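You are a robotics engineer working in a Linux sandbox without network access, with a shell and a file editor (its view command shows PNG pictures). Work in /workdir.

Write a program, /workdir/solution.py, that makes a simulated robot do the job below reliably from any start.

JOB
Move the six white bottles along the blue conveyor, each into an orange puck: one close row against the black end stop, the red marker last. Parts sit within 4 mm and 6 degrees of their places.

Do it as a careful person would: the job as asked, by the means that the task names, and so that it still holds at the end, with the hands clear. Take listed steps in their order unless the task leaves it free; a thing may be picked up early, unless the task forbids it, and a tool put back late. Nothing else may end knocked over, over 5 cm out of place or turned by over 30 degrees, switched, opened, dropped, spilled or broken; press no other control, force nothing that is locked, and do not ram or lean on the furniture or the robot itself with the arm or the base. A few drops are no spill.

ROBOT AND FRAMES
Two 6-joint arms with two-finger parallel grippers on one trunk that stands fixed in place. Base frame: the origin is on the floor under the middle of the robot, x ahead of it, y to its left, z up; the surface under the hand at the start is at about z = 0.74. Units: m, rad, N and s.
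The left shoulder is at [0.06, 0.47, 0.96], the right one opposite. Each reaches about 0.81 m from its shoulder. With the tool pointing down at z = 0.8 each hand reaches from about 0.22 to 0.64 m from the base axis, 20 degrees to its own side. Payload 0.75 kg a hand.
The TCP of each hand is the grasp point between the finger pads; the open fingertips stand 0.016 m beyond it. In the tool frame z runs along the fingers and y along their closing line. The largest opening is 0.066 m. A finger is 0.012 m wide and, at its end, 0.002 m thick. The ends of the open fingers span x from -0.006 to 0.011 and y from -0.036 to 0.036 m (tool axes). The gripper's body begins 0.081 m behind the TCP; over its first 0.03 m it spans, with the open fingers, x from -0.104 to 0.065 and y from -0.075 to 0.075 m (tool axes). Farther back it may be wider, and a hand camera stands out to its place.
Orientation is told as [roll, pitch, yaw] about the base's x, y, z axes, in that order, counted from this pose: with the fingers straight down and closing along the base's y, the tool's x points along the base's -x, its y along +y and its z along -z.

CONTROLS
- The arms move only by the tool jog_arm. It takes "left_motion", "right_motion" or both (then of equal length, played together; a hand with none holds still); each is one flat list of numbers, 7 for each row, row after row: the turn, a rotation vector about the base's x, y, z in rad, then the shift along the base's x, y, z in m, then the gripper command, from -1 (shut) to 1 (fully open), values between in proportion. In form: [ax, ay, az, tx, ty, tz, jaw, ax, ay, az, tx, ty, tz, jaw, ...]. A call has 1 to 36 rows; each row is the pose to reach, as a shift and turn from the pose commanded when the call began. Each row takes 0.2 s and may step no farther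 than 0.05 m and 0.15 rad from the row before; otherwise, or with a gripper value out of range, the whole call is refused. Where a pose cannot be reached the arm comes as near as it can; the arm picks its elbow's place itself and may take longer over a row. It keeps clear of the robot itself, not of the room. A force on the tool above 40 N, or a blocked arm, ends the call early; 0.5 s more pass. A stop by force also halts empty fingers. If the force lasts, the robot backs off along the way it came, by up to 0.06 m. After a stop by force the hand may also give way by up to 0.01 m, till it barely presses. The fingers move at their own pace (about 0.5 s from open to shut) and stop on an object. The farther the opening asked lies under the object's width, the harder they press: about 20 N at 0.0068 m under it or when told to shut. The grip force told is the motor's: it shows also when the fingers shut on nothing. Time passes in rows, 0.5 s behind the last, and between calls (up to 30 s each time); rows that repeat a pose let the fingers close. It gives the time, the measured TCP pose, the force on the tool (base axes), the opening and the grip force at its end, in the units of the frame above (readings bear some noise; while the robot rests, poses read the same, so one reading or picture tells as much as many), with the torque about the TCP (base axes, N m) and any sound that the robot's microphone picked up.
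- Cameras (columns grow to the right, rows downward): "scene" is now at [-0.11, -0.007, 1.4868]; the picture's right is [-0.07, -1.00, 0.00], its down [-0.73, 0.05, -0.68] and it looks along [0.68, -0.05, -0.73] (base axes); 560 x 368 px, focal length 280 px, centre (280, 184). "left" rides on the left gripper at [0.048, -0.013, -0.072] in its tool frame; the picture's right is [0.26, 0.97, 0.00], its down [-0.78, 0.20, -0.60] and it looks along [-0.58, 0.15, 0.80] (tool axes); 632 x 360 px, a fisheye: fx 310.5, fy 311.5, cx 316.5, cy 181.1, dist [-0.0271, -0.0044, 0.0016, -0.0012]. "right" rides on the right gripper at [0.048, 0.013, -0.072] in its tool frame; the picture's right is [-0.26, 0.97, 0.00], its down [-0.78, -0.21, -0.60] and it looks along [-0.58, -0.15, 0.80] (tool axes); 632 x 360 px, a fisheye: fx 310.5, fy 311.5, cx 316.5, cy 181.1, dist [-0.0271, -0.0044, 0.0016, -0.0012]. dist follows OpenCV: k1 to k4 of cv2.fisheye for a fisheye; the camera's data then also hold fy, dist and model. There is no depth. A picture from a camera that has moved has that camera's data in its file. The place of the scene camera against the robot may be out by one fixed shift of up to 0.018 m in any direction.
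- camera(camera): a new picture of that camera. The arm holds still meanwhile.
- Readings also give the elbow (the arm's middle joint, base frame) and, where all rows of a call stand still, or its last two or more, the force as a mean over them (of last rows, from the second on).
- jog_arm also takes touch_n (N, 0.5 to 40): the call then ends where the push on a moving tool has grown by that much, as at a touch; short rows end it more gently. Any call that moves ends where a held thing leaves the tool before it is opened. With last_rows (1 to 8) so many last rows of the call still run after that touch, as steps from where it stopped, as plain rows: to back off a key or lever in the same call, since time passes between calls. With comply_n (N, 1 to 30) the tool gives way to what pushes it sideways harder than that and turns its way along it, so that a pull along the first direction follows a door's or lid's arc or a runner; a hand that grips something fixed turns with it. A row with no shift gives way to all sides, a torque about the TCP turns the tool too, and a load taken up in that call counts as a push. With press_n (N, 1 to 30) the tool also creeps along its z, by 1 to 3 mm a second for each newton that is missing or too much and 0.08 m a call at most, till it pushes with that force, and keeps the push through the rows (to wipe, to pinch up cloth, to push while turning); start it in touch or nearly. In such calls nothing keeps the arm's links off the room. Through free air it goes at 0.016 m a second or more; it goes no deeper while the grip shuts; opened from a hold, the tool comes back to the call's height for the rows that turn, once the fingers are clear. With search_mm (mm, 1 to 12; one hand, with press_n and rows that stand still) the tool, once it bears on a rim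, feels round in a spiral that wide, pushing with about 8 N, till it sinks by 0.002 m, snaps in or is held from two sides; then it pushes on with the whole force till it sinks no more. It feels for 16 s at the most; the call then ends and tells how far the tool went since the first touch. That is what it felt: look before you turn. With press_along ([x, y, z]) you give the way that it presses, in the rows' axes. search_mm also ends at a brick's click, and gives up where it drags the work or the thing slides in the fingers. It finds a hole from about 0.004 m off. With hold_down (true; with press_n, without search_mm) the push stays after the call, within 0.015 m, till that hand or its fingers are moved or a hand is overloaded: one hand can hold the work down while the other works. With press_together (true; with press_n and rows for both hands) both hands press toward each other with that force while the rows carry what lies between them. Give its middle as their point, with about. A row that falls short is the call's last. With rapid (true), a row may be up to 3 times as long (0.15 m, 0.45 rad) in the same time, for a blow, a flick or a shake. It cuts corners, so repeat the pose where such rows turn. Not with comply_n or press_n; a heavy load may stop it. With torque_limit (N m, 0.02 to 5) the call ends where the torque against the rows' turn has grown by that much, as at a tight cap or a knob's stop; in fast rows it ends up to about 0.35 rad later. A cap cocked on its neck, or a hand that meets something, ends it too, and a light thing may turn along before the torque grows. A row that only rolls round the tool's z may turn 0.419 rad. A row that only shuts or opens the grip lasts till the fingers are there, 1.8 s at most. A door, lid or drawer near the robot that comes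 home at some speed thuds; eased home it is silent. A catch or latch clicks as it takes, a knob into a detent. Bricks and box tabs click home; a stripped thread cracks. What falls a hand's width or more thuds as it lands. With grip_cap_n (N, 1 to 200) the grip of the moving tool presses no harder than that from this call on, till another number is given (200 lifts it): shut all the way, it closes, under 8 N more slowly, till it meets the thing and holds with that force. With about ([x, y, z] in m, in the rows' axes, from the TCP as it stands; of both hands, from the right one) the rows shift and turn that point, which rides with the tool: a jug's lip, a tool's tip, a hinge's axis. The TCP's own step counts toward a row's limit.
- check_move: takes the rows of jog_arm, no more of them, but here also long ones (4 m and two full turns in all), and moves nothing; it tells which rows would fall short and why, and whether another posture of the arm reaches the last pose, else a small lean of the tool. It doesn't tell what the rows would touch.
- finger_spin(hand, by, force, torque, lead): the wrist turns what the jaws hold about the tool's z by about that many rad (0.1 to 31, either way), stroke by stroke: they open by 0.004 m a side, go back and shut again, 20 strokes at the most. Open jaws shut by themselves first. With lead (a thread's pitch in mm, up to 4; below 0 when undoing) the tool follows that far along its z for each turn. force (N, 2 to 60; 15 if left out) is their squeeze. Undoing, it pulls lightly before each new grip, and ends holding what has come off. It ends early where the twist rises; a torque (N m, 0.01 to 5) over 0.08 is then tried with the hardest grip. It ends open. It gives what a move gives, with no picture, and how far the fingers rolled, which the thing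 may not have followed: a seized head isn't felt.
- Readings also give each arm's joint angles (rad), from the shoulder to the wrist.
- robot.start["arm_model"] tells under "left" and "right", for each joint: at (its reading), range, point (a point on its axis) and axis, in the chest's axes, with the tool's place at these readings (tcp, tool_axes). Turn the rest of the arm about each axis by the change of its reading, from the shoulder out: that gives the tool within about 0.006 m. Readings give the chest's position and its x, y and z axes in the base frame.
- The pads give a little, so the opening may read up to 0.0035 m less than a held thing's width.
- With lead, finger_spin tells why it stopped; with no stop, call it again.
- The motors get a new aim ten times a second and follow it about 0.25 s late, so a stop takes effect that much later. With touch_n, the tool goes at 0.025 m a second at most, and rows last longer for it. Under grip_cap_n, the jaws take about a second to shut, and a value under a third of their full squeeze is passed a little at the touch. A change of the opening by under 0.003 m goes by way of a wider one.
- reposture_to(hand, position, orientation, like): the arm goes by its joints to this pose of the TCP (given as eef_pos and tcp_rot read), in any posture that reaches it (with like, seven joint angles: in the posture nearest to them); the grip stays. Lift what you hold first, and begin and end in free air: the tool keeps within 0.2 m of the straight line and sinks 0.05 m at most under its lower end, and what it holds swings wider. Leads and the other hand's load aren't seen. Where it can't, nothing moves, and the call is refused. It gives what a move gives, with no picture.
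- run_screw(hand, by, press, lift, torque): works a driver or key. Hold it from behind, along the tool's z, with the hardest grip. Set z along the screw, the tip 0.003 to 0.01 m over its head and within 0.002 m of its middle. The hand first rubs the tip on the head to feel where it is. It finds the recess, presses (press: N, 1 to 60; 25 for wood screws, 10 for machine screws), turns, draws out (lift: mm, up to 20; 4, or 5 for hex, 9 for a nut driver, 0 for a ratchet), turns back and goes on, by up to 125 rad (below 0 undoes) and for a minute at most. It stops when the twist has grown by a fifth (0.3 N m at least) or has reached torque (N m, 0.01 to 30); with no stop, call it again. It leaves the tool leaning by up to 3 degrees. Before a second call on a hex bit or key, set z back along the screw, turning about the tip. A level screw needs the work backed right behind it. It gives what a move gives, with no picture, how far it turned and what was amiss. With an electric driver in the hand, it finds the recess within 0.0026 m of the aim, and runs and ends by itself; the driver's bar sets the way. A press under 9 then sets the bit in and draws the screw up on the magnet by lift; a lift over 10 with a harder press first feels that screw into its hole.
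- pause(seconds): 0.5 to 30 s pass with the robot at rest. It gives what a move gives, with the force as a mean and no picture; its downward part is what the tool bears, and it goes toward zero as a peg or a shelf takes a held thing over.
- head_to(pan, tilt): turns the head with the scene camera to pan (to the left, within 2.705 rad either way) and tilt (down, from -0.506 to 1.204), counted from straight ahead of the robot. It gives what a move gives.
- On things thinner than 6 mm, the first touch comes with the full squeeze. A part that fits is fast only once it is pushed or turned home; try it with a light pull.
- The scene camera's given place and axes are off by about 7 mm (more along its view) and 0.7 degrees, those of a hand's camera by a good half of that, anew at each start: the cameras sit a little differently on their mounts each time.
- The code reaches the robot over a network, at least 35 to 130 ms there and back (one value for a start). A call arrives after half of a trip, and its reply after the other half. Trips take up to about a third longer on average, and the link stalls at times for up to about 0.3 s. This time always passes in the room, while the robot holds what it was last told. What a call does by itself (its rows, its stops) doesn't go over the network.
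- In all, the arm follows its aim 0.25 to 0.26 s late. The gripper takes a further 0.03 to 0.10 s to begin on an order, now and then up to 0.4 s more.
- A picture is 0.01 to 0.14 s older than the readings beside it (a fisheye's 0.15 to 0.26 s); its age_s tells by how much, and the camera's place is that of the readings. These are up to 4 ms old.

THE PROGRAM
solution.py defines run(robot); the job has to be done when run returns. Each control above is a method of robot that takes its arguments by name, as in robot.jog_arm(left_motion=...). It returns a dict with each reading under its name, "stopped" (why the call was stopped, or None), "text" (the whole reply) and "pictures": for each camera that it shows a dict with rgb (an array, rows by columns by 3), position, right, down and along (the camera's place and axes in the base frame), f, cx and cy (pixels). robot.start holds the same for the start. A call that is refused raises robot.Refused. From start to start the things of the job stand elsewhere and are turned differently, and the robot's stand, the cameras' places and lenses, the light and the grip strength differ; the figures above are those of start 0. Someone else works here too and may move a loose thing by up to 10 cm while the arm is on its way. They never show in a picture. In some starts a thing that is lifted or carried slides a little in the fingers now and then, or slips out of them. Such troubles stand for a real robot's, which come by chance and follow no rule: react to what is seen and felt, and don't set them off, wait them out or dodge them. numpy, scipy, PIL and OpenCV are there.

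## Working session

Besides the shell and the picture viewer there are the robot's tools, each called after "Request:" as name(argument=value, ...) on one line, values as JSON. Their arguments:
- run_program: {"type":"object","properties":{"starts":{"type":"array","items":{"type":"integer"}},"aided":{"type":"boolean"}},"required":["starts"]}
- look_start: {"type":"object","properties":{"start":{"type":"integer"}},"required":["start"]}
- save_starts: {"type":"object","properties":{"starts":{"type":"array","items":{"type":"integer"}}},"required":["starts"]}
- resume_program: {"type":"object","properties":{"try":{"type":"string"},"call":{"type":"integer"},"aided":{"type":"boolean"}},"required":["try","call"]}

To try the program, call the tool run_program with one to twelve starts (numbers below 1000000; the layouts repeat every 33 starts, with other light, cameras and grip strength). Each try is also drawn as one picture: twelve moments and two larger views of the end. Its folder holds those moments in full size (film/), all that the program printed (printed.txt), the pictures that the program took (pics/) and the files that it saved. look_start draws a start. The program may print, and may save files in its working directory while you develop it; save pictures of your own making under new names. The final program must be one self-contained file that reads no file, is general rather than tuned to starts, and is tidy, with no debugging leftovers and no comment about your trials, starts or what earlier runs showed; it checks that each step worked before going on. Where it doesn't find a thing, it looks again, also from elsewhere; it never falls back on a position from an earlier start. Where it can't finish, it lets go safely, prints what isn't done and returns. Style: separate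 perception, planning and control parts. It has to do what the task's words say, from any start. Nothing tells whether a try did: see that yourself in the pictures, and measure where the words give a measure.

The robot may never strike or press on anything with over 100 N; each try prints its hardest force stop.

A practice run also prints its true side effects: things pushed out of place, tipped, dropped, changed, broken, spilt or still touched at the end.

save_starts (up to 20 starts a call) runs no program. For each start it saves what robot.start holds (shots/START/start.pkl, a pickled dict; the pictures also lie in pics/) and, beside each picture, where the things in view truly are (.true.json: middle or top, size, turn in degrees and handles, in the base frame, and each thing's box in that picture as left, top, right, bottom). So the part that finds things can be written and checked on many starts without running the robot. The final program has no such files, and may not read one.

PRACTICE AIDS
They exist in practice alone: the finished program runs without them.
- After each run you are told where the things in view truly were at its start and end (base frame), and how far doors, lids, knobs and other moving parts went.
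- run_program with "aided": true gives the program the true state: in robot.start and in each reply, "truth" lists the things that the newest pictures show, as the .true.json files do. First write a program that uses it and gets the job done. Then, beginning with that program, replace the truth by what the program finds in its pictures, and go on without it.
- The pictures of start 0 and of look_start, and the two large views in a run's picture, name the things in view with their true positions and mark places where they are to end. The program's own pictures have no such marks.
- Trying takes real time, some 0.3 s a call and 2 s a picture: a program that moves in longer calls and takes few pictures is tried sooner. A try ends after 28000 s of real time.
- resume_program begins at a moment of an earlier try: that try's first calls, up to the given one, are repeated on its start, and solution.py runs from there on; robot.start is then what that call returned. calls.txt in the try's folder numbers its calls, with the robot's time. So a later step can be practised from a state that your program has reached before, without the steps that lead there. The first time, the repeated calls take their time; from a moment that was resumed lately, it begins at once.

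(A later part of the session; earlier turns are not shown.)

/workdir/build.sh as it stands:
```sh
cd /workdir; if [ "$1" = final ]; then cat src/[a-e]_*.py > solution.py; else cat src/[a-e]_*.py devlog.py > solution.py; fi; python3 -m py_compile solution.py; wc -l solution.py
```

```bash
cd /workdir && cat src/c_*.py
```

```text
# ======================================================================================
# Planning: clearances, grips, relay spots and paths
# ======================================================================================

GRIP_HEIGHT = {"puck": 0.021, "bottle": 0.0865, "marker": 0.082}
GRIP_WIDTH = {"puck": 2 * PUCK_RADIUS, "bottle": 2 * CAP_RADIUS, "marker": 2 * STEM_RADIUS}
APPROACH_OPENING = {"puck": 0.062, "bottle": 0.042, "marker": 0.04}
RELEASE_OPENING = {"puck": 0.057, "bottle": 0.035, "marker": 0.032}
STAND_OFF = 0.032
CARRY_GAP = 0.019
FINGERTIP_GIVE = 0.004
RELAY_COST = 1.0
LATER_SITE_COST = 0.4
SNAG_COST = 0.25
LYING_COST = 4.0
LONGEST_SPAN = 0.601
JOINT_LOW = np.array([-2.0, -1.2, 0.55, -2.5, 0.25, -2.6])
JOINT_HIGH = np.array([2.0, 1.19, 2.7, 2.5, 2.1, 2.6])

# A grip: the tool's axes, the direction of the gripped thing's own axis, and the opening to come or leave with.
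Grip = namedtuple("Grip", "cost axes lie opening")
Carry = namedtuple("Carry", "cost hand source target site")
# A site: functions for where a thing is lowered and where it is then slid to, the height of the rim
# that it has to pass, the puck that takes it, and the row that it pushes ahead.
Site = namedtuple("Site", "foot end rim puck pushed")


def table_site(spot):
    return Site(lambda: spot, lambda: spot, 0.0, None, [])


def row_sites(world, row, shortfalls):
    """Sites for the next piece of the row: so far short of its slot, which gives the hand more room."""
    own = slot(len(row))
    free = world.lane(world.pose(row[-1]).p)[1] + 2 * PUCK_RADIUS + 0.005 if row else own + 0.009
    return [Site(world.place_on(world.belt, (0.0, max(free, own + short + 0.003), 0.0)),
                 world.place_on(world.belt, (0.0, own + short, 0.0)), RAIL_TOP, None, row) for short in shortfalls]


def puck_site(world, row, puck):
    """A bottle goes into the puck and draws it up to the row."""
    index = row.index(puck)
    end = world.place_on(world.belt, (0.0, slot(index) + 0.0003, PUCK_FLOOR))
    return Site(world.place_on(puck, UP * PUCK_FLOOR), end, PUCK_HEIGHT - PUCK_FLOOR, puck, row[:index])


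def between(start, end, count):
    return np.array(start) + np.linspace(0, 1, count)[:, None] * (np.array(end) - start)


FINGER_POINTS = np.vstack([between(tip, root, 15) for tip, root in (
    ((-0.0025, 0.0, 0.016), (-0.022, 0.005, -0.04)), ((-0.0025, 0.002, 0.016), (-0.02, 0.024, -0.04)),
    ((0.008, 0.0, 0.016), (0.02, 0.005, -0.04)), ((0.008, 0.002, 0.016), (0.02, 0.024, -0.04)))] + [KNUCKLE_CORNERS])
BODY_POINTS = np.vstack([box_corners((-0.025, 0.025), np.linspace(-0.075, 0.075, 11), (-0.081, -0.111)),
                         box_corners((-0.104, -0.08, -0.05), (-0.025, 0.0, 0.025), (-0.081, -0.125)),
                         box_corners((-0.035, 0.035), (-0.035, 0.0, 0.035), (-0.11, -0.14, -0.2))])
CAMERA_POINTS = np.vstack([box_corners((x,), (-0.011, 0.011), (z,))
                           for x, z in ((0.039, -0.066), (0.056, -0.073), (0.065, -0.086), (0.045, -0.095))])


def hand_points(hand, opening):
    finger = FINGER_POINTS + (0, opening / 2, 0)
    camera = CAMERA_POINTS + (0, 0.013 if hand == "right" else -0.013, 0)
    return np.vstack([finger, finger * (1, -1, 1), BODY_POINTS, camera])


def load_points(kind):
    angles = np.linspace(0, 2 * np.pi, 12, endpoint=False)
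    return np.vstack([ring(radius, z, angles) for radius, low, high in SHAPES[kind] for z in (low, high)])


def outside(excess):
    """The signed distance from a box or cylinder, given by how much each of its bounds is passed."""
    return length(np.maximum(excess, 0)) + np.minimum(excess.max(axis=-1), 0)


class Obstacles:
    """The table, the conveyor, the card behind it and the things, apart from some."""

    def __init__(self, world, *apart_from):
        self.to_belt = world.pose(world.belt).inverse()
        cylinders = []
        for thing in world.known():
            if thing in apart_from or thing.holder:
                continue
            pose = world.pose(thing)
            if thing.fallen:
                cylinders += [(x, y, radius, z + radius) for radius, low, high in SHAPES[thing.kind]
                              for x, y, z in pose @ between(UP * low, UP * high, 5)]
            else:
                cylinders += [(*pose.p[:2], radius, pose.p[2] + high) for radius, _, high in SHAPES[thing.kind]]
                if thing.kind == "bottle":
                    cylinders.append((*pose.p[:2], BOTTLE_RADIUS, pose.p[2] + CAP_LOW - 0.003))
        self.cylinders = np.array(cylinders).reshape(-1, 4)

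    def distance(self, points):
        x, y, z = (self.to_belt @ points).T
        along = np.abs(y - BELT_LENGTH / 2 + 0.025) - BELT_LENGTH / 2 - 0.025
        across = np.abs(x) - FRAME_HALF_WIDTH
        frame = across, along, z
        rails = np.abs(np.abs(x) - RAIL_OUTER) - (RAIL_OUTER - RAIL_INNER), along, z - RAIL_TOP
        stop = across, np.abs(y + STOP_THICKNESS / 2) - STOP_THICKNESS / 2, z - STOP_HEIGHT
        table = points[:, 2] - TABLE_Z
        card = 0.9 * (0.055 + 0.5 * table - x)
        gaps = [table, card] + [outside(np.stack(excess, -1)) for excess in (frame, rails, stop)]
        if len(self.cylinders):
            radial = length(points[:, None, :2] - self.cylinders[:, :2]) - self.cylinders[:, 2]
            gaps.append(outside(np.stack([radial, points[:, 2:] - self.cylinders[:, 3]], -1)).min(axis=1))
        return np.min(gaps, axis=0)

    def clearance(self, points):
        return self.distance(points).min()


def reachable(world, hand, tool):
    """Whether the joints can take the tool there, with the hand clear of the robot's own platform."""
    joints = world.joints_for(hand, tool)
    if np.any(joints < JOINT_LOW) or np.any(joints > JOINT_HIGH):
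        return False
    points = forward(hand, joints) @ np.vstack([-WRIST_TO_TCP * UP, hand_points(hand, MAX_OPENING)])
    gaps = outside(points[:, ::2] - (PLATFORM_FRONT, PLATFORM_TOP))
    return gaps[0] > WRIST_RADIUS and gaps.min() > 0


def bearing(hand, point):
    return np.arctan2(*(point - SHOULDER[hand])[1::-1])


def least_tilt(hand, point):
    """About how far the fingers must swing outward to reach a point."""
    return np.arcsin(np.clip((length((point - SHOULDER[hand])[..., :2]) - 0.575) / 0.21, 0, 1))


def tilt_cost(tilt):
    return 1.5 * tilt ** 2 + 25 * np.maximum(tilt - 0.52, 0) ** 2


def gripping(kind, foot, grip):
    """The tool's pose with its pads on a thing whose foot is there. A puck is gripped by the end nearer the hand."""
    height = GRIP_HEIGHT[kind]
    if kind == "puck" and grip.axes[:, 2] @ grip.lie > 0.1:
        height = PUCK_HEIGHT - height
    return Pose(foot + height * grip.lie - grip.axes @ PAD, grip.axes)


def backed_off(tool, distance):
    return tool.shifted(-distance * tool.R[:, 2])


def stand_off(tool):
    """The pose from which the open fingers go in straight, their tips well over the thing's top."""
    return backed_off(tool, STAND_OFF / max(-tool.R[2, 2], 0.55))


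def rated(world, hand, kind, grip, stations, rise, give=0.0):
    """The grip with its cost at the worst station, which is a foot with its obstacles. None if it is impossible."""
    points, costs = hand_points(hand, grip.opening), []
    forward_of_tcp = np.tile(points[:, 2], 3)
    wanted = np.where(forward_of_tcp > 0.0, 0.006, np.where(forward_of_tcp > -0.02, 0.009, 0.016))
    for foot, obstacles in stations:
        tool = gripping(kind, foot, grip)
        if not all(reachable(world, hand, pose) for pose in (tool, tool.shifted(UP * rise), stand_off(tool))):
            return None
        approach = stand_off(tool), backed_off(tool, 0.015), tool
        gaps = obstacles.distance(np.vstack([pose @ points for pose in approach]))
        if (gaps + give * (forward_of_tcp > 0.0)).min() < 0.0005:
            return None
        joints = world.joints_for(hand, tool)
        way_in = between(tool.p, stand_off(tool).p, 3)
        snags = sum(sideways(way_in - snag.p).min() < 0.03 and length(tool.turn_to(snag)) < 0.25
                    for snag in world.snags)
        costs.append(3 * max(0.0, (1 - gaps / wanted).max()) ** 2 + SNAG_COST * snags
                     + 4 * max(0.0, 0.8 - joints[2]) ** 2 + 3 * max(0.0, 0.5 - joints[4]) ** 2)
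    return grip._replace(cost=grip.cost + max(costs))


def best_grip(world, hand, kind, stations, tilt, opening, rise, roll=0.0):
    """The grip whose heading leaves the hand the most room. A thing rolled on its side had best not point outward."""
    grips = []
    for swing in np.radians(np.arange(-90, 91, 10)):
        heading = bearing(hand, stations[0][0]) + swing
        cost = 0.12 * swing ** 2 + max(0.0, np.sin(roll) * np.cos(swing))
        grip = Grip(cost, tool_axes(heading, tilt - roll), about_z(heading) @ about_y(roll) @ UP, opening)
        grips.append(rated(world, hand, kind, grip, stations, rise))
    return cheapest(grips)


def plan_carry(world, thing, start, site, hand):
    """The best grips at both ends for one hand to carry a thing upright from start to the site, or None."""
    obstacles, carries, kind = Obstacles(world, thing), [], thing.kind
    foot, end = site.foot(), site.end()
    stations = [(foot, obstacles)]
    if site.rim:
        ahead = [puck for puck in site.pushed if length(world.pose(puck).p - end) < 2 * PUCK_RADIUS - 0.006]
        stations.append((end, Obstacles(world, thing, *ahead)))
    top = max(start[2], foot[2]) + PUCK_HEIGHT + CARRY_GAP
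    least = max(least_tilt(hand, start), least_tilt(hand, foot))
    for tilt in np.radians(np.arange(0, 58, 5)):
        if carries and tilt_cost(tilt) + 0.3 > min(carry.cost for carry in carries):
            break
        if tilt < least - 0.15:
            continue
        target = best_grip(world, hand, kind, stations, tilt, RELEASE_OPENING[kind], top - foot[2])
        if target is None:
            continue
        source = best_grip(world, hand, kind, [(start, obstacles)], tilt, APPROACH_OPENING[kind], top - start[2])
        if source:
            carries.append(Carry(source.cost + target.cost + tilt_cost(tilt), hand, source, target, site))
    return cheapest(carries)


def plan_shift(world, thing, site):
    """The best grip to slide a thing a little way to the site's end without lifting it, or None."""
    stations, carries = [(foot, Obstacles(world, thing)) for foot in (world.pose(thing).p, site.end())], []
    for hand in HANDS:
        for tilt in np.radians(np.arange(0, 58, 5)):
            grip = best_grip(world, hand, thing.kind, stations, tilt, APPROACH_OPENING[thing.kind], 0.01)
            carries.append(grip and Carry(grip.cost + tilt_cost(tilt), hand, grip, grip, site))
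    return cheapest(carries)


def cheapest(options):
    return min(filter(None, options), key=lambda option: option.cost, default=None)


def nearer_hand(point):
    return min(HANDS, key=lambda hand: length(point - SHOULDER[hand]))


def table_spots(world, thing, foot, giver, taker):
    """Free spots on the table on the way to the foot that suit both hands, the handiest first."""
    start, belt = world.pose(thing).p, world.pose(world.belt).p
    spots = grid((0.28, belt[0] - 0.085), (-0.4, 0.41), TABLE_Z, 0.015)
    others = np.array([world.middle(other) for other in world.known() if other is not thing])
    others = others[others[:, 2] < BELT_Z]
    room = sideways(spots[:, None] - others).min(axis=1) if len(others) else np.ones(len(spots))
    cost = 1.5 * (length(spots - start) + length(spots - foot)) + 12 * np.maximum(0.12 - room, 0)
    for hand, end in ((giver, start), (taker, foot)):
        here, there = least_tilt(hand, spots), least_tilt(hand, end)
        cost += tilt_cost(np.maximum(here, there)) + 0.5 * np.maximum(there - here - 0.3, 0)
    usable = (room > 0.07) & (length(spots - start) > 0.05)
    return spread_out(spots[usable][np.argsort(cost[usable])][:400], 0.05)[:10]


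def plan_route(world, thing, sites):
    """The first carry of the best way to one of the sites: direct, or by way of the table and the other hand."""
    def arrival(start, hands):
        best = None
        for rank, site in enumerate(sites):
            if best is None or best.cost > LATER_SITE_COST * rank + 0.5:
                carry = cheapest(plan_carry(world, thing, start, site, hand) for hand in hands)
                best = cheapest([best, carry and carry._replace(cost=carry.cost + LATER_SITE_COST * rank)])
        return best

    start = world.pose(thing).p
    direct = arrival(start, HANDS)
    if direct and direct.cost < 1.5 * RELAY_COST:
        return direct
    routes, giver, taker = [], nearer_hand(start), nearer_hand(sites[0].foot())
    for count, spot in enumerate(table_spots(world, thing, sites[0].foot(), giver, taker)):
        if count >= 2 and (routes or direct):
            break
        second = arrival(spot, HANDS)
        first = second and cheapest(plan_carry(world, thing, start, table_site(spot), hand) for hand in HANDS)
        if first:
            routes.append(first._replace(cost=first.cost + second.cost + RELAY_COST))
    return cheapest(routes + [direct])


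def plan_landing(world, thing, hand, tilt):
    """The best end on the table for a carry at this tilt: upright if the tilt allows, else lying. Or None."""
    kind, obstacles, carries = thing.kind, Obstacles(world, thing), []
    roll = np.sign(tilt) * np.pi / 2 if abs(tilt) > 1.35 else 0.0
    for rank, spot in enumerate(table_spots(world, thing, world.pose(thing).p * (0.8, 1, 1), hand, hand)):
        if len(carries) == 2:
            break
        foot = spot + UP * (SHAPES[kind][0][0] if roll else 0.0)
        grip = best_grip(world, hand, kind, [(foot, obstacles)], tilt, RELEASE_OPENING[kind], 0.05, roll)
        if grip:
            cost = grip.cost + 0.05 * rank + (tilt - roll) ** 2 + (LYING_COST if roll else 0.0)
            carries.append(Carry(cost, hand, None, grip, table_site(foot)))
    return cheapest(carries)


def fallen_grips(world, thing, opening, give):
    """For each hand and tilt the best grip on a fallen thing, with the least that a carry by it can cost."""
    pose, kind, sources = world.pose(thing), thing.kind, []
    sunk = max(0.0, TABLE_Z - lowest(kind, pose.p, pose.R[:, 2]))
    stations = [(pose.p + UP * sunk, Obstacles(world, thing))]
    for hand in HANDS:
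        for tilt in np.radians(np.arange(-150, 151, 15)):
            all_axes = [pose.R @ tool_axes(heading, tilt) for heading in np.radians(np.arange(0, 360, 10))]
            grips = [Grip(2 * (1 + axes[2, 2] + axes[2, 1] ** 2), axes, pose.R[:, 2], opening)
                     for axes in all_axes if axes[2, 2] < -0.5]
            source = cheapest(rated(world, hand, kind, grip, stations, 0.06, give) for grip in grips)
            if source:
                sources.append((source.cost + (LYING_COST if abs(tilt) > 1.35 else tilt ** 2), hand, tilt, source))
    return sources


def plan_righting(world, thing):
    """The best carry that stands a fallen thing on the table, or lays it so that the next one can. Or None.

    In a tight place the fingers open less and their tips may brush what is next to the thing.
    """
    sources = (fallen_grips(world, thing, APPROACH_OPENING[thing.kind], 0.0)
               or fallen_grips(world, thing, RELEASE_OPENING[thing.kind], FINGERTIP_GIVE))
    best = None
    for least, hand, tilt, source in sorted(sources, key=lambda option: option[0]):
        if best is None or least < best.cost - 0.2:
            carry = plan_landing(world, thing, hand, tilt)
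            best = cheapest([best, carry and carry._replace(cost=carry.cost + source.cost, source=source)])
    return best


def plan_view(world, hand, spot, swing, distance):
    """A reachable pose, clear of everything, from which the hand's camera sees the spot, or None."""
    obstacles, points = Obstacles(world), hand_points(hand, MAX_OPENING)
    floor = TABLE_Z if hand in world.aligned else BELT_Z + BOTTLE_HEIGHT
    options = [(tilt, share * swing) for tilt in np.radians(np.arange(0, 51, 10)) for share in (1, 0.75, 0.5, 0.25, 0)]
    for tilt, turned in sorted(options, key=lambda option: option[0] + 0.6 * abs(option[1] - swing)):
        axes = tool_axes(bearing(hand, spot) + turned, tilt)
        eye = Pose(R=axes) @ world.mounts[hand]
        tool = Pose(spot - distance * unit(eye.R[:, 2] + 0.3 * axes[:, 2]) - eye.p, axes)
        while min(obstacles.clearance(tool @ points), (tool @ points)[:, 2].min() - floor) < 0.05 and tool.p[2] < 1.1:
            tool = tool.shifted(UP * 0.005)
        if reachable(world, hand, tool):
            return tool
    return None


def rest_pose(hand):
    side = np.sign(SHOULDER[hand][1])
    return Pose((0.38, 0.4 * side, 0.99), tool_axes(-0.3 * side, 0.0))


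def park_pose(hand):
    return Pose((0.3, 0.55 * np.sign(SHOULDER[hand][1]), 1.1), TOOL_DOWN)


def straight(start, end, step):
    """Poses along the straight way, without the first."""
    count = int(np.ceil(max(length(end.p - start.p) / step, length(start.turn_to(end)) / (4 * step), 1)))
    return [start.toward(end, (k + 1) / count) for k in range(count)]


def squared(world, load, poses):
    """The poses shifted so that the load keeps to the lane or well off it, and crosses the rail at right angles."""
    feet = np.array([pose @ world.own_pose(load).p for pose in poses])
    ends = world.lane(feet[[0, -1]])
    corners = np.array([ends[0], *((-0.09, *end[1:]) for end in ends if abs(end[0]) < RAIL_INNER), ends[1]])
    if len(corners) == 4:
        corners = ends
    marks = np.r_[0, np.cumsum(sideways(np.diff(corners, axis=0)) + 1e-9)]
    places = np.linspace(0, marks[-1], len(poses))
    way = world.pose(world.belt) @ np.transpose([np.interp(places, marks, row) for row in corners.T])
    shifted = [pose.shifted(shift * (1, 1, 0)) for pose, shift in zip(poses, way - feet)]
    return shifted if all(world.joints_for(load.holder, pose)[4] > 0.8 * JOINT_LOW[4] for pose in shifted) else poses


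def transit(world, hand, goal, load=None):
    """Poses from the tool's own to the goal, just high enough over all that lies on the way."""
    start, obstacles = world.tool(hand), Obstacles(world)
    points, margin, step = hand_points(hand, world.opening[hand]), 0.035, 0.03
    if load:
        points = np.vstack([points, world.own_pose(load) @ load_points(load.kind)])
        margin, step = CARRY_GAP, 0.016
    first, last = world.joints[hand], world.joints_for(hand, goal, LONGEST_SPAN)
    count = int(max(length(goal.p - start.p) / 0.007, np.abs(last - first).max() / 0.04)) + 2
    poses = [world.tool_at(hand, joints) for joints in between(first, last, count)]
    if length((goal.p - start.p)[:2]) < 0.012 and length(start.turn_to(goal)) < 0.1:
        return straight(start, goal, step)
    poses, floors = squared(world, load, poses) if load else poses, []
    for pose in poses:
        height = min(start.p[2], goal.p[2])
        while (gap := obstacles.clearance(pose @ points + UP * (height - pose.p[2]))) < margin and height < 1.1:
            height += max(margin - gap, 0.002)
        floors.append(height)
    floors[0], floors[-1] = max(floors[0], start.p[2]), max(floors[-1], goal.p[2])
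    along = np.r_[0, np.cumsum([length((b.p - a.p)[:2]) for a, b in zip(poses, poses[1:])])]
    apart = np.maximum(np.abs(along[:, None] - along) - 0.02, 0)
    heights = (np.array(floors) - (1.2 if load else 0.3) * apart).max(axis=1)
    corners = [start] + [pose.shifted(UP * (height - pose.p[2])) for pose, height in zip(poses, heights)] + [goal]
    return resampled(corners, step)


def resampled(corners, step):
    """Poses at an even pace along the corners, without the first."""
    legs = [max(length(b.p - a.p), length(a.turn_to(b)) / 4, 1e-9) for a, b in zip(corners, corners[1:])]
    marks = np.r_[0, np.cumsum(legs)]
    places = np.interp(np.linspace(0, marks[-1], int(marks[-1] / step) + 2)[1:], marks, np.arange(len(marks)))
    return [corners[int(at)].toward(corners[min(int(at) + 1, len(corners) - 1)], at % 1) for at in places]
```

```bash
cd /workdir && cat src/d_*.py
```

```text
# ======================================================================================
# Control: moving soft arms precisely, and the skills built on that
# ======================================================================================

MAX_ROWS = 36


class Trouble(Exception):
    """A step did not work; the job takes stock and goes on from what it finds."""


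def droop(hand, joints, loaded):
    """How far each joint sags under gravity, and how far friction makes it trail its aim."""
    _, fore, tool = links(hand, joints)
    outward = about_z(joints[0])[:, 0]
    wrist = tool.p - WRIST_TO_TCP * tool.R[:, 2]
    elbow_out, wrist_out, tool_out = (np.array([fore.p, wrist, tool.p]) - SHOULDER[hand]) @ outward
    torque = np.cross(tool.p - wrist, -UP)
    load = 0.0035 * loaded
    sag = np.array([0.0, 0.0163 * elbow_out + 0.0192 * wrist_out + (0.0158 + load) * tool_out,
                    0.0295 * (wrist_out - elbow_out) + (0.0046 + load) * (tool_out - elbow_out),
                    0.045 * torque @ fore.R[:, 2], 0.037 * torque @ (fore.R @ about_z(joints[3]))[:, 1], 0.0])
    return sag, np.array([0.0046, 0.62 * abs(sag[1]), 0.008, 0.002, 0.0016, 0.0044])


class Arm:
    """Drives one arm so that its tool truly gets to the poses asked, in spite of sag and friction."""

    def __init__(self, robot, world, hand, referenced):
        self.robot, self.world, self.hand = robot, world, hand
        self.aim, self.referenced = None, referenced
        self.opening = self.free_opening = MAX_OPENING

    @property
    def tool(self):
        return self.world.tool(self.hand)

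    @property
    def joints(self):
        return self.world.joints[self.hand]

    def call(self, control, **arguments):
        """Use a control. A move that is cut short leaves the commanded poses of both arms in doubt."""
        try:
            reply = getattr(self.robot, control)(**arguments)
        except self.robot.Refused as refusal:
            raise Trouble(f"a move of the {self.hand} arm was refused: {refusal}") from None
        self.world.note(reply)
        if reply["stopped"] or any("out of reach" in key for key in reply):
            self.aim = self.aim_for(self.joints)
            self.referenced.clear()
            raise Trouble(f"the {self.hand} arm {reply['stopped'] or 'fell short'}")

    def reposture(self, pose):
        """Go by the joints to a pose as the motors read it; afterwards the commanded pose is known."""
        angles = Rotation.from_matrix(pose.R @ TOOL_DOWN).as_euler("xyz")
        self.call("reposture_to", hand=self.hand, position=pose.p.tolist(), orientation=angles.tolist(),
                  like=np.insert(inverse(self.hand, pose), 2, 0.0).tolist())
        self.aim = pose
        self.referenced.add(self.hand)

    def reference(self):
        """Make sure that the commanded pose is known."""
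        if self.hand not in self.referenced:
            raised = self.aim_for(self.joints).shifted(UP * 0.01)
            self.reposture(forward(self.hand, inverse(self.hand, raised, LONGEST_SPAN)))

    def aim_for(self, joints, way=0.0):
        """The command that brings the joints to these readings, each coming the way given, as far as they go."""
        sag, play = droop(self.hand, joints, any(thing.holder == self.hand for thing in self.world.things))
        return forward(self.hand, np.clip(joints - sag + play * way, *JOINT_RANGE))

    def send(self, aims):
        steps, last = [], self.aim
        for aim in aims:
            steps += straight(last, aim, 0.036)
            last = aim
        jaw = 2 * self.opening / MAX_OPENING - 1
        for first in range(0, len(steps), MAX_ROWS):
            part = steps[first:first + MAX_ROWS]
            rows = [np.r_[self.aim.turn_to(aim), aim.p - self.aim.p, jaw] for aim in part]
            self.call("jog_arm", **{self.hand + "_motion": np.concatenate(rows).tolist()})
            self.aim = part[-1]

    def steer(self, course):
        """Take the joints through the readings given, leading each by its friction."""
        aims, last, way = [], self.joints, np.zeros(6)
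        for joints in course:
            moving = np.abs(joints - last) > 0.0015
            way[moving] = np.sign(joints - last)[moving]
            last = np.where(moving, joints, last)
            aims.append(self.aim_for(joints, way))
        self.send(aims + aims[-1:])

    def follow(self, poses):
        self.steer([self.world.joints_for(self.hand, pose, LONGEST_SPAN) for pose in poses])

    def move(self, *corners, step=0.012):
        """Go straight through the poses given."""
        self.follow(resampled([self.tool, *corners], step))

    def travel(self, goal, load=None):
        """Go to the goal over whatever lies between."""
        self.follow(transit(self.world, self.hand, goal, load))

    def swing(self, point, shift):
        """Shift a point of the tool a little sideways by the wrist alone, whose joints answer the most finely."""
        wrist, weights, here = np.eye(6)[3:5], np.array([1.0, 1.0, 0.4]), self.tool @ point
        moved = [self.world.tool_at(self.hand, self.joints + 1e-5 * axis) @ point - here for axis in wrist]
        slopes = 1e5 * weights * moved
        change = np.linalg.solve(slopes @ slopes.T + 0.03 ** 2 * np.eye(2), slopes @ (weights * shift))
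        self.steer([self.joints + change @ wrist])

    def settle(self, goal, point, tolerance, height_tolerance):
        """Nudge a point of the tool to where the goal has it. Gives what is left."""
        for attempt in range(4):
            error = goal @ point - self.tool @ point
            if abs(error[2]) > height_tolerance or sideways(error) > 0.005:
                self.move(goal.shifted(np.clip(0.15 * attempt * error, -0.002, 0.002)))
            elif sideways(error) > tolerance * (1 + 0.25 * attempt):
                self.swing(point, error)
        return goal @ point - self.tool @ point

    def set_opening(self, opening):
        self.opening = min(opening, MAX_OPENING)
        self.send([self.aim] * 3)

    def holds(self, thing):
        return abs(self.world.opening[self.hand] + 0.001 - GRIP_WIDTH[thing.kind]) < 0.004


class Hands:
    """Looking, picking up and setting down, each with its checks."""

    def __init__(self, robot):
        self.robot, self.world = robot, World(robot.start)
        referenced = set()
        self.arms = {hand: Arm(robot, self.world, hand, referenced) for hand in HANDS}
        self.active = None

    def picture(self, camera):
        return Picture(self.robot.camera(camera=camera)["pictures"][camera])

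    def look(self, camera):
        picture = self.picture(camera)
        self.world.observe(camera, picture)
        return picture

    def use(self, hand):
        """Give one arm the workspace."""
        if self.active not in (None, hand):
            self.arms[self.active].travel(rest_pose(self.active))
        self.active = hand
        self.arms[hand].reference()
        return self.arms[hand]

    def park(self):
        """Take both arms out of the scene camera's view."""
        for hand in sorted(HANDS, key=lambda hand: hand != self.active):
            arm, pose = self.arms[hand], park_pose(hand)
            if arm.aim is None or self.world.belt.base is None:
                arm.reposture(pose)
            elif length(arm.tool.p - pose.p) > 0.05:
                self.active = hand
                arm.travel(pose)
        self.active = None

    def overview(self, pan=0.0, tilt=0.8):
        self.park()
        self.robot.head_to(pan=pan, tilt=tilt)
        self.robot.pause(seconds=0.5)
        self.look("scene")

    def view(self, hand, spot, swing, distance):
        """Look at a spot with a hand's camera. Gives the picture, or None if the hand can't get there."""
        pose = plan_view(self.world, hand, spot, swing, distance)
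        if pose is None:
            return None
        self.use(hand).travel(pose)
        return self.look(hand)

    def watch(self):
        """Look with the active hand until nothing in view moves any more."""
        world = self.world
        for _ in range(4):
            before = {thing: world.pose(thing).p for thing in world.standing()}
            self.robot.pause(seconds=0.5)
            self.look(self.active)
            if all(thing in before and length(world.pose(thing).p - before[thing]) < 0.002
                   for thing in world.standing()):
                return

    def pick(self, thing, hand, grip):
        arm, world, kind = self.use(hand), self.world, thing.kind
        arm.opening = arm.free_opening = grip.opening
        expected = gripping(kind, world.pose(thing).p, grip)
        arm.travel(stand_off(expected))
        self.look(hand)
        if not thing.confirmed:
            world.distrust(thing)
            raise Trouble(f"{thing.name} is not seen where it was")
        pose = world.pose(thing)
        goal = gripping(kind, pose.p, grip._replace(lie=pose.R[:, 2]))
        if length(goal.p - expected.p) > 0.009 or length(pose.R[:, 2] - grip.lie) > 0.15:
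            world.doubt(thing, sliding(0.005))
            raise Trouble(f"{thing.name} is not where it was")
        arm.move(backed_off(goal, 0.026), goal, step=0.009)
        if length(goal @ PAD - arm.tool @ PAD) > 0.008 or length(arm.settle(goal, PAD, 0.0018, 0.003)) > 0.005:
            world.distrust(thing)
            raise Trouble(f"the fingers did not get round {thing.name}")
        arm.set_opening(0.0)
        if not arm.holds(thing):
            world.distrust(thing)
            raise Trouble(f"the fingers missed {thing.name}")
        own = arm.tool.inverse() @ pose
        own = own.shifted((0, -(own @ (UP * GRIP_HEIGHT[kind]))[1], 0))
        world.attach(thing, hand, own, TUMBLED_DOUBT / 4 if thing.fallen else GRIPPING_DOUBT)

    def lift(self, thing):
        """Raise the held thing well clear and see how it hangs."""
        arm = self.arms[thing.holder]
        arm.move(arm.tool.shifted(UP * 0.06))
        self.world.observe_load(thing, self.picture(arm.hand))

    def holding(self, thing, foot, grip):
        """The tool's pose at which the held thing has its foot there and lies as the grip wants."""
        own = self.world.own_pose(thing)
        axes = turn_onto(grip.axes @ own.R[:, 2], grip.lie) @ grip.axes
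        return Pose(foot - axes @ own.p, axes)

    def hover(self, thing, site, grip):
        """Take the held thing over its site, and measure both. Whether it is seen to be there."""
        arm, world = self.arms[thing.holder], self.world
        for _ in range(3):
            arm.travel(self.holding(thing, site.foot() + UP * (site.rim + CARRY_GAP + 0.001), grip), thing)
            if not arm.holds(thing):
                raise Trouble(f"{thing.name} has left the fingers")
            world.observe_load(thing, self.picture(arm.hand))
            if not thing.confirmed:
                continue
            if (site.puck and site.puck.missing) or not world.has_room(thing, site.foot(), 0.003):
                raise Trouble(f"the place for {thing.name} has changed")
            pose = world.pose(thing)
            if sideways(pose.p - site.foot()) < 0.007 and length(pose.R[:, 2] - grip.lie) < 0.09:
                return True
        return False

    def guide(self, thing, grip, *feet, step):
        """Take the held thing's foot through the points given."""
        self.arms[thing.holder].move(*(self.holding(thing, foot, grip) for foot in feet), step=step)

    def centre(self, thing, grip, foot):
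        """Bring the held thing's foot exactly over a point."""
        self.arms[thing.holder].settle(self.holding(thing, foot, grip), self.world.own_pose(thing).p, 0.0009, 0.0035)

    def thread(self, thing, site, grip):
        """Bring the held thing's foot in below the rim round its site."""
        for offset in [np.zeros(3)] * 2 + list(ring(0.0018, 0.0, np.radians([0, 180, 90, 270]))):
            if not self.hover(thing, site, grip):
                raise Trouble(f"{thing.name} sits badly in the fingers")
            foot = site.foot() + offset
            self.guide(thing, grip, foot + UP * (site.rim + 0.005), step=0.005)
            self.centre(thing, grip, foot + UP * (site.rim + 0.005))
            self.guide(thing, grip, foot + UP * 0.35 * site.rim, step=0.003)
            if self.world.pose(thing).p[2] < foot[2] + 0.7 * site.rim:
                return
            self.world.doubt(thing, held_doubt(0.002, 0.08))
        if site.puck:
            self.world.distrust(site.puck)
        raise Trouble(f"{thing.name} does not go in")

    def slide_home(self, thing, site, grip):
        """Slide the held thing to the site's end, just over the floor, and measure that it is there."""
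        world = self.world
        start, end = world.pose(thing).p, site.end() + UP * 0.002
        self.guide(thing, grip, (*start[:2], end[2] + 0.002), end, step=0.004)
        world.push_row(site.pushed, world.pose(thing).p)
        if site.puck:
            world.nest(thing, site.puck)
        if thing.kind != "puck":
            world.observe_load(thing, self.picture(thing.holder))
        self.centre(thing, grip, site.end() + UP * 0.001)

    def set_down(self, thing, site, grip):
        """Lower the held thing at the site and leave it there."""
        if site.rim:
            self.thread(thing, site, grip)
            self.slide_home(thing, site, grip)
        else:
            self.hover(thing, site, grip)
            self.guide(thing, grip, site.foot() + UP * 0.003, step=0.005)
            self.guide(thing, grip, self.world.pose(thing).p * (1, 1, 0) + UP * (site.foot()[2] - 0.0015), step=0.005)
        self.release(thing, site)

    def release(self, thing, site):
        """Let go, draw back and see that the thing stays as it was set down."""
        arm, world = self.arms[thing.holder], self.world
        pose, floor = world.pose(thing), site.end()[2]
        if pose.p[2] > floor + 0.008:
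            raise Trouble(f"{thing.name} rests on something")
        arm.free_opening = RELEASE_OPENING[thing.kind]
        arm.set_opening(arm.free_opening)
        if pose.lean() < 0.8:
            world.put(thing, Pose((*pose.p[:2], floor)), sliding(0.002))
        else:
            world.put(thing, pose, TUMBLED_DOUBT / 2)
            thing.fallen = True
        if site.puck:
            world.nest(thing, site.puck)
        arm.move(stand_off(arm.tool))
        self.look(arm.hand)
        if not thing.confirmed:
            world.distrust(thing)
            raise Trouble(f"{thing.name} is not seen where it was set down")

    def get_clear(self):
        """Back the active hand away from whatever it has met, and see how things stand."""
        arm, world, load = self.arms[self.active], self.world, self.world.load()
        self.robot.pause(seconds=0.5)
        arm.set_opening(arm.opening)
        if load and arm.holds(load):
            arm.move(arm.tool.shifted(UP * 0.035))
        else:
            if load:
                world.lose(load)
            arm.set_opening(max(arm.free_opening, world.opening[arm.hand]))
            arm.move(backed_off(arm.tool, 0.035))
        arm.reference()
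        if not world.load():
            self.watch()

    def put_away(self):
        """Set the held thing on a free spot of the table."""
        load = self.world.load()
        axis = self.world.own_pose(load).R[:, 2]
        carry = plan_landing(self.world, load, load.holder, np.arctan2(-axis[0], -axis[2]))
        if carry is None:
            raise Trouble(f"there is no room to set {load.name} down")
        self.set_down(load, carry.site, carry.target)

    def let_go(self):
        """Lower the held thing onto whatever is under it, and leave it there."""
        load = self.world.load()
        arm, obstacles = self.arms[load.holder], Obstacles(self.world, load)
        points = np.vstack([arm.tool @ hand_points(arm.hand, MAX_OPENING),
                            self.world.pose(load) @ load_points(load.kind)])
        drop = next(drop for drop in np.arange(0.0, 1.0, 0.002) if obstacles.clearance(points - UP * drop) < 0.001)
        arm.move(arm.tool.shifted(-UP * drop), step=0.005)
        arm.set_opening(RELEASE_OPENING[load.kind])
        self.world.lose(load)
        arm.move(stand_off(arm.tool))
```

```bash
cd /workdir && cat src/e_*.py
```

```text
# ======================================================================================
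# The job
# ======================================================================================

BATCH = 3
JOB_TOLERANCE = 0.004
PLACE_TOLERANCE = 0.0025
PUCK_SHORTFALLS = (0.0015, 0.01, 0.02, 0.03, 0.045)
MAX_STEPS = 90
MAX_REPEATS = 5
MAX_CORRECTIONS = 4
HEAD_POSES = ((0.0, 0.8), (0.0, 0.95), (0.25, 0.7), (-0.25, 0.7))


class Job:
    """Decides each next carry from how things stand, so that it can go on after any trouble."""

    def __init__(self, robot):
        self.robot, self.hands = robot, Hands(robot)
        self.world = self.hands.world
        self.corrections, self.sought = 0, set()
        self.surveyed = self.checked = False

    def lane(self, thing):
        return self.world.lane(self.world.pose(thing).p)

    def on_belt(self, things):
        standing = [thing for thing in self.world.standing() if thing in things and self.lane(thing)[2] > -0.02]
        return sorted(standing, key=lambda thing: self.lane(thing)[1])

    def row(self):
        """The pucks that stand in line behind the stop."""
        pucks = self.on_belt(self.world.pucks)
        return [puck for index, puck in enumerate(pucks) if self.lane(puck)[1] < slot(index) + 0.07]

    def misplacement(self, thing, index):
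        return sideways(self.lane(thing) - (0.0, slot(index), 0.0))

    # Looking.

    def survey(self):
        hands, world = self.hands, self.world
        for pan, tilt in HEAD_POSES:
            if world.belt.base is None:
                hands.overview(pan, tilt)
        if world.belt.base is None:
            raise Trouble("the conveyor is not to be seen")
        belt = world.pose(world.belt)
        middle = np.array([belt.p[0] - 0.13, 0.04, TABLE_Z])
        far_end, stop_end = (belt @ (-0.03, 0.66, 0.0), 0.5, 0.24), (belt @ (0.0, 0.03, 0.0), -1.2, 0.2)
        for hand, side, own_end in (("left", 1, far_end), ("right", -1, stop_end)):
            for along, swing in ((0.04, -0.4), (0.0, 0.2), (0.15, -0.8), (-0.08, -0.2)):
                if hand not in world.aligned:
                    hands.view(hand, middle + (0, side * along, 0), side * swing, 0.28)
            if hand not in world.aligned:
                raise Trouble(f"the {hand} camera and the scene camera do not agree")
            hands.view(hand, *own_end)
        self.surveyed = True

    def viewpoints(self, thing):
        """Where to look for a thing: where it was, with the head (None), all over; and close by once it is glimpsed."""
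        world, belt = self.world, self.world.pose(self.world.belt)
        last_seen = [(world.middle(thing), swing, 0.26) for swing in (0.5, -0.7) if thing.base is not None]
        lane = [(belt @ (0.0, along, 0.03), 0.0, 0.24) for along in (0.75, 0.55, 0.3, 0.1)]
        table = [(belt @ (-0.17, along, TABLE_Z - BELT_Z), 0.0, 0.3) for along in (0.0, 0.2, 0.4, 0.6, 0.8)]
        close_swings = [0.0, -0.8, 0.8, -1.3, 1.3]
        for view in last_seen + [None] + lane + table:
            while thing.base is not None and not thing.missing and close_swings:
                yield world.middle(thing), close_swings.pop(0), 0.17
            yield view

    def search(self):
        """Look for each thing that is unaccounted for, unless that has been in vain."""
        hands, world = self.hands, self.world
        self.sought = {thing for thing in self.sought if thing.unaccounted()}
        for thing in world.things:
            for view in self.viewpoints(thing):
                if thing in self.sought or not thing.unaccounted():
                    break
                if view is None:
                    hands.overview()
                    continue
                picture = hands.view(nearer_hand(view[0]), *view)
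                if picture and thing.base is not None and thing.unaccounted():
                    world.locate(thing, hands.active, picture)
            else:
                self.sought.add(thing)

    def check_row(self):
        """Measure the finished row afresh."""
        world = self.world
        for thing in self.on_belt(world.things):
            world.doubt(thing, sliding(0.001))
        for index in (5.5, 3.5, 1.5, 0):
            self.hands.view("right", world.pose(world.belt) @ (0.0, slot(index), 0.04), -0.3, 0.17)
        self.checked = True

    # Carrying.

    def bring(self, thing, sites):
        """Carry a thing to one of the sites, or half way for the other hand."""
        carry = plan_route(self.world, thing, sites)
        if carry is None:
            raise Trouble(f"{thing.name} is out of reach")
        self.checked = False
        self.hands.pick(thing, carry.hand, carry.source)
        self.hands.set_down(thing, carry.site, carry.target)

    def stand_up(self, thing):
        carry = plan_righting(self.world, thing)
        if carry is None:
            self.world.distrust(thing)
            raise Trouble(f"{thing.name} has fallen out of reach")
        self.checked = False
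        self.hands.pick(thing, carry.hand, carry.source)
        self.hands.lift(thing)
        self.hands.set_down(thing, carry.site, carry.target)

    def spare(self, things, used):
        """The next of these things to take: one in the row's way, else one from the table, the nearest first."""
        def rank(thing):
            _, along, height = self.lane(thing)
            place = 1 if height < -0.02 else 0 if along < slot(BOTTLES + 2) else 2
            return thing.upset, place, length(self.world.pose(thing).p - SHOULDER["right"])

        free = [thing for thing in self.world.standing() if thing in things and thing not in used]
        if not free:
            self.sought.clear()
            raise Trouble(f"a {things[0].kind} is not to be found")
        return min(free, key=rank)

    def step(self):
        """Do the next piece of the job, three pucks and three bottles at a time. False once none is left."""
        world, row = self.world, self.row()
        bottles = [world.bottle_in(puck) for puck in row]
        empty = [puck for puck, bottle in zip(row, bottles) if not bottle]
        fallen = [thing for thing in world.things if thing.fallen]
        if fallen:
            self.stand_up(fallen[0])
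        elif len(row) < min(BOTTLES, (len(row) - len(empty)) // BATCH * BATCH + BATCH):
            self.bring(self.spare(world.pucks, row), row_sites(world, row, PUCK_SHORTFALLS))
        elif empty:
            self.bring(self.spare(world.bottles, bottles), [puck_site(world, row, empty[0])])
        elif not self.on_belt([world.marker]) or self.misplacement(world.marker, BOTTLES) > 0.02:
            self.bring(self.spare([world.marker], []), row_sites(world, row, (0.0,)))
        elif not self.checked:
            self.check_row()
        else:
            return self.correct(row, bottles)
        return True

    def correct(self, row, bottles):
        """Shift a piece of the finished row that is off its place. False if none is, or it is no use trying again."""
        world = self.world
        pieces = [*zip(row, bottles), (world.marker, world.marker)]
        off = [index for index, piece in enumerate(pieces)
               if any(self.misplacement(part, index) > PLACE_TOLERANCE for part in piece)]
        if not off or self.corrections == MAX_CORRECTIONS:
            return False
        self.corrections += 1
        crowded = [index for index in off if self.lane(pieces[index][0])[1] < slot(index)]
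        index = crowded[-1] if crowded else off[0]
        thing = pieces[index][1]
        site = puck_site(world, row, row[index]) if index < BOTTLES else row_sites(world, row, (0.0,))[0]
        shift = plan_shift(world, thing, site)
        if shift is None:
            raise Trouble(f"{thing.name} is out of reach")
        self.checked = False
        self.hands.pick(thing, shift.hand, shift.source)
        self.hands.slide_home(thing, site, shift.target)
        self.hands.release(thing, site)
        return True

    # The course of the job.

    def recover(self):
        if self.hands.active:
            self.hands.get_clear()
        if self.world.load():
            self.hands.put_away()

    def work(self):
        """Take step after step until the job is done or the same trouble keeps coming back."""
        troubles, troubled = Counter(), False
        for _ in range(MAX_STEPS):
            try:
                if troubled:
                    self.recover()
                troubled = False
                if not self.surveyed:
                    self.survey()
                self.search()
                if not self.step():
                    return
            except Trouble as trouble:
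                print(f"Trouble: {trouble}")
                troubled = True
                troubles[str(trouble)] += 1
                if self.hands.active:
                    self.world.snags.append(self.world.tool(self.hands.active))
                if troubles[str(trouble)] == MAX_REPEATS:
                    return

    def wind_down(self):
        """Leave nothing in the fingers, and take the hands away."""
        for _ in range(MAX_REPEATS):
            try:
                if self.hands.active and (self.world.load() or not self.checked):
                    self.hands.get_clear()
                if self.world.load():
                    self.hands.let_go()
                self.hands.park()
                return
            except Trouble as trouble:
                print(f"Trouble: {trouble}")
                self.checked = False

    def undone(self):
        """What is left of the job, in words."""
        if not self.surveyed:
            return ["the row is not begun"]
        world, row, left = self.world, self.row(), []
        for index, puck in enumerate(row + [None] * (BOTTLES - len(row))):
            if puck is None or not world.bottle_in(puck):
                left.append(f"place {index + 1} has no {'bottle' if puck else 'puck'}")
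            elif max(self.misplacement(part, index) for part in (puck, world.bottle_in(puck))) > JOB_TOLERANCE:
                left.append(f"the bottle of place {index + 1} is off its place")
        if not self.on_belt([world.marker]) or self.misplacement(world.marker, BOTTLES) > JOB_TOLERANCE:
            left.append("the marker does not close the row")
        return left + [f"{thing.name} has fallen" for thing in world.things if thing.fallen]

    def run(self):
        try:
            for hand in HANDS:
                self.world.observe_fingers(hand, Picture(self.robot.start["pictures"][hand]))
            self.work()
        except (ArithmeticError, LookupError, ValueError) as error:
            print(f"Giving up, as the scene makes no sense: {error!r}")
        finally:
            self.wind_down()
        left = self.undone()
        if left:
            print("Not done: " + "; ".join(left) + ".")
        else:
            print("Done: six bottles in pucks and the marker stand in a close row.")


def run(robot):
    Job(robot).run()
```

```bash
cd /workdir && sh build.sh final && cp solution.py final_a.py && grep -n -i "truth\|open(\|pickle\|devlog\|print(" solution.py
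```

```text
2141 solution.py
2088:                print(f"Trouble: {trouble}")
2107:                print(f"Trouble: {trouble}")
2130:            print(f"Giving up, as the scene makes no sense: {error!r}")
2135:            print("Not done: " + "; ".join(left) + ".")
2137:            print("Done: six bottles in pucks and the marker stand in a close row.")
```

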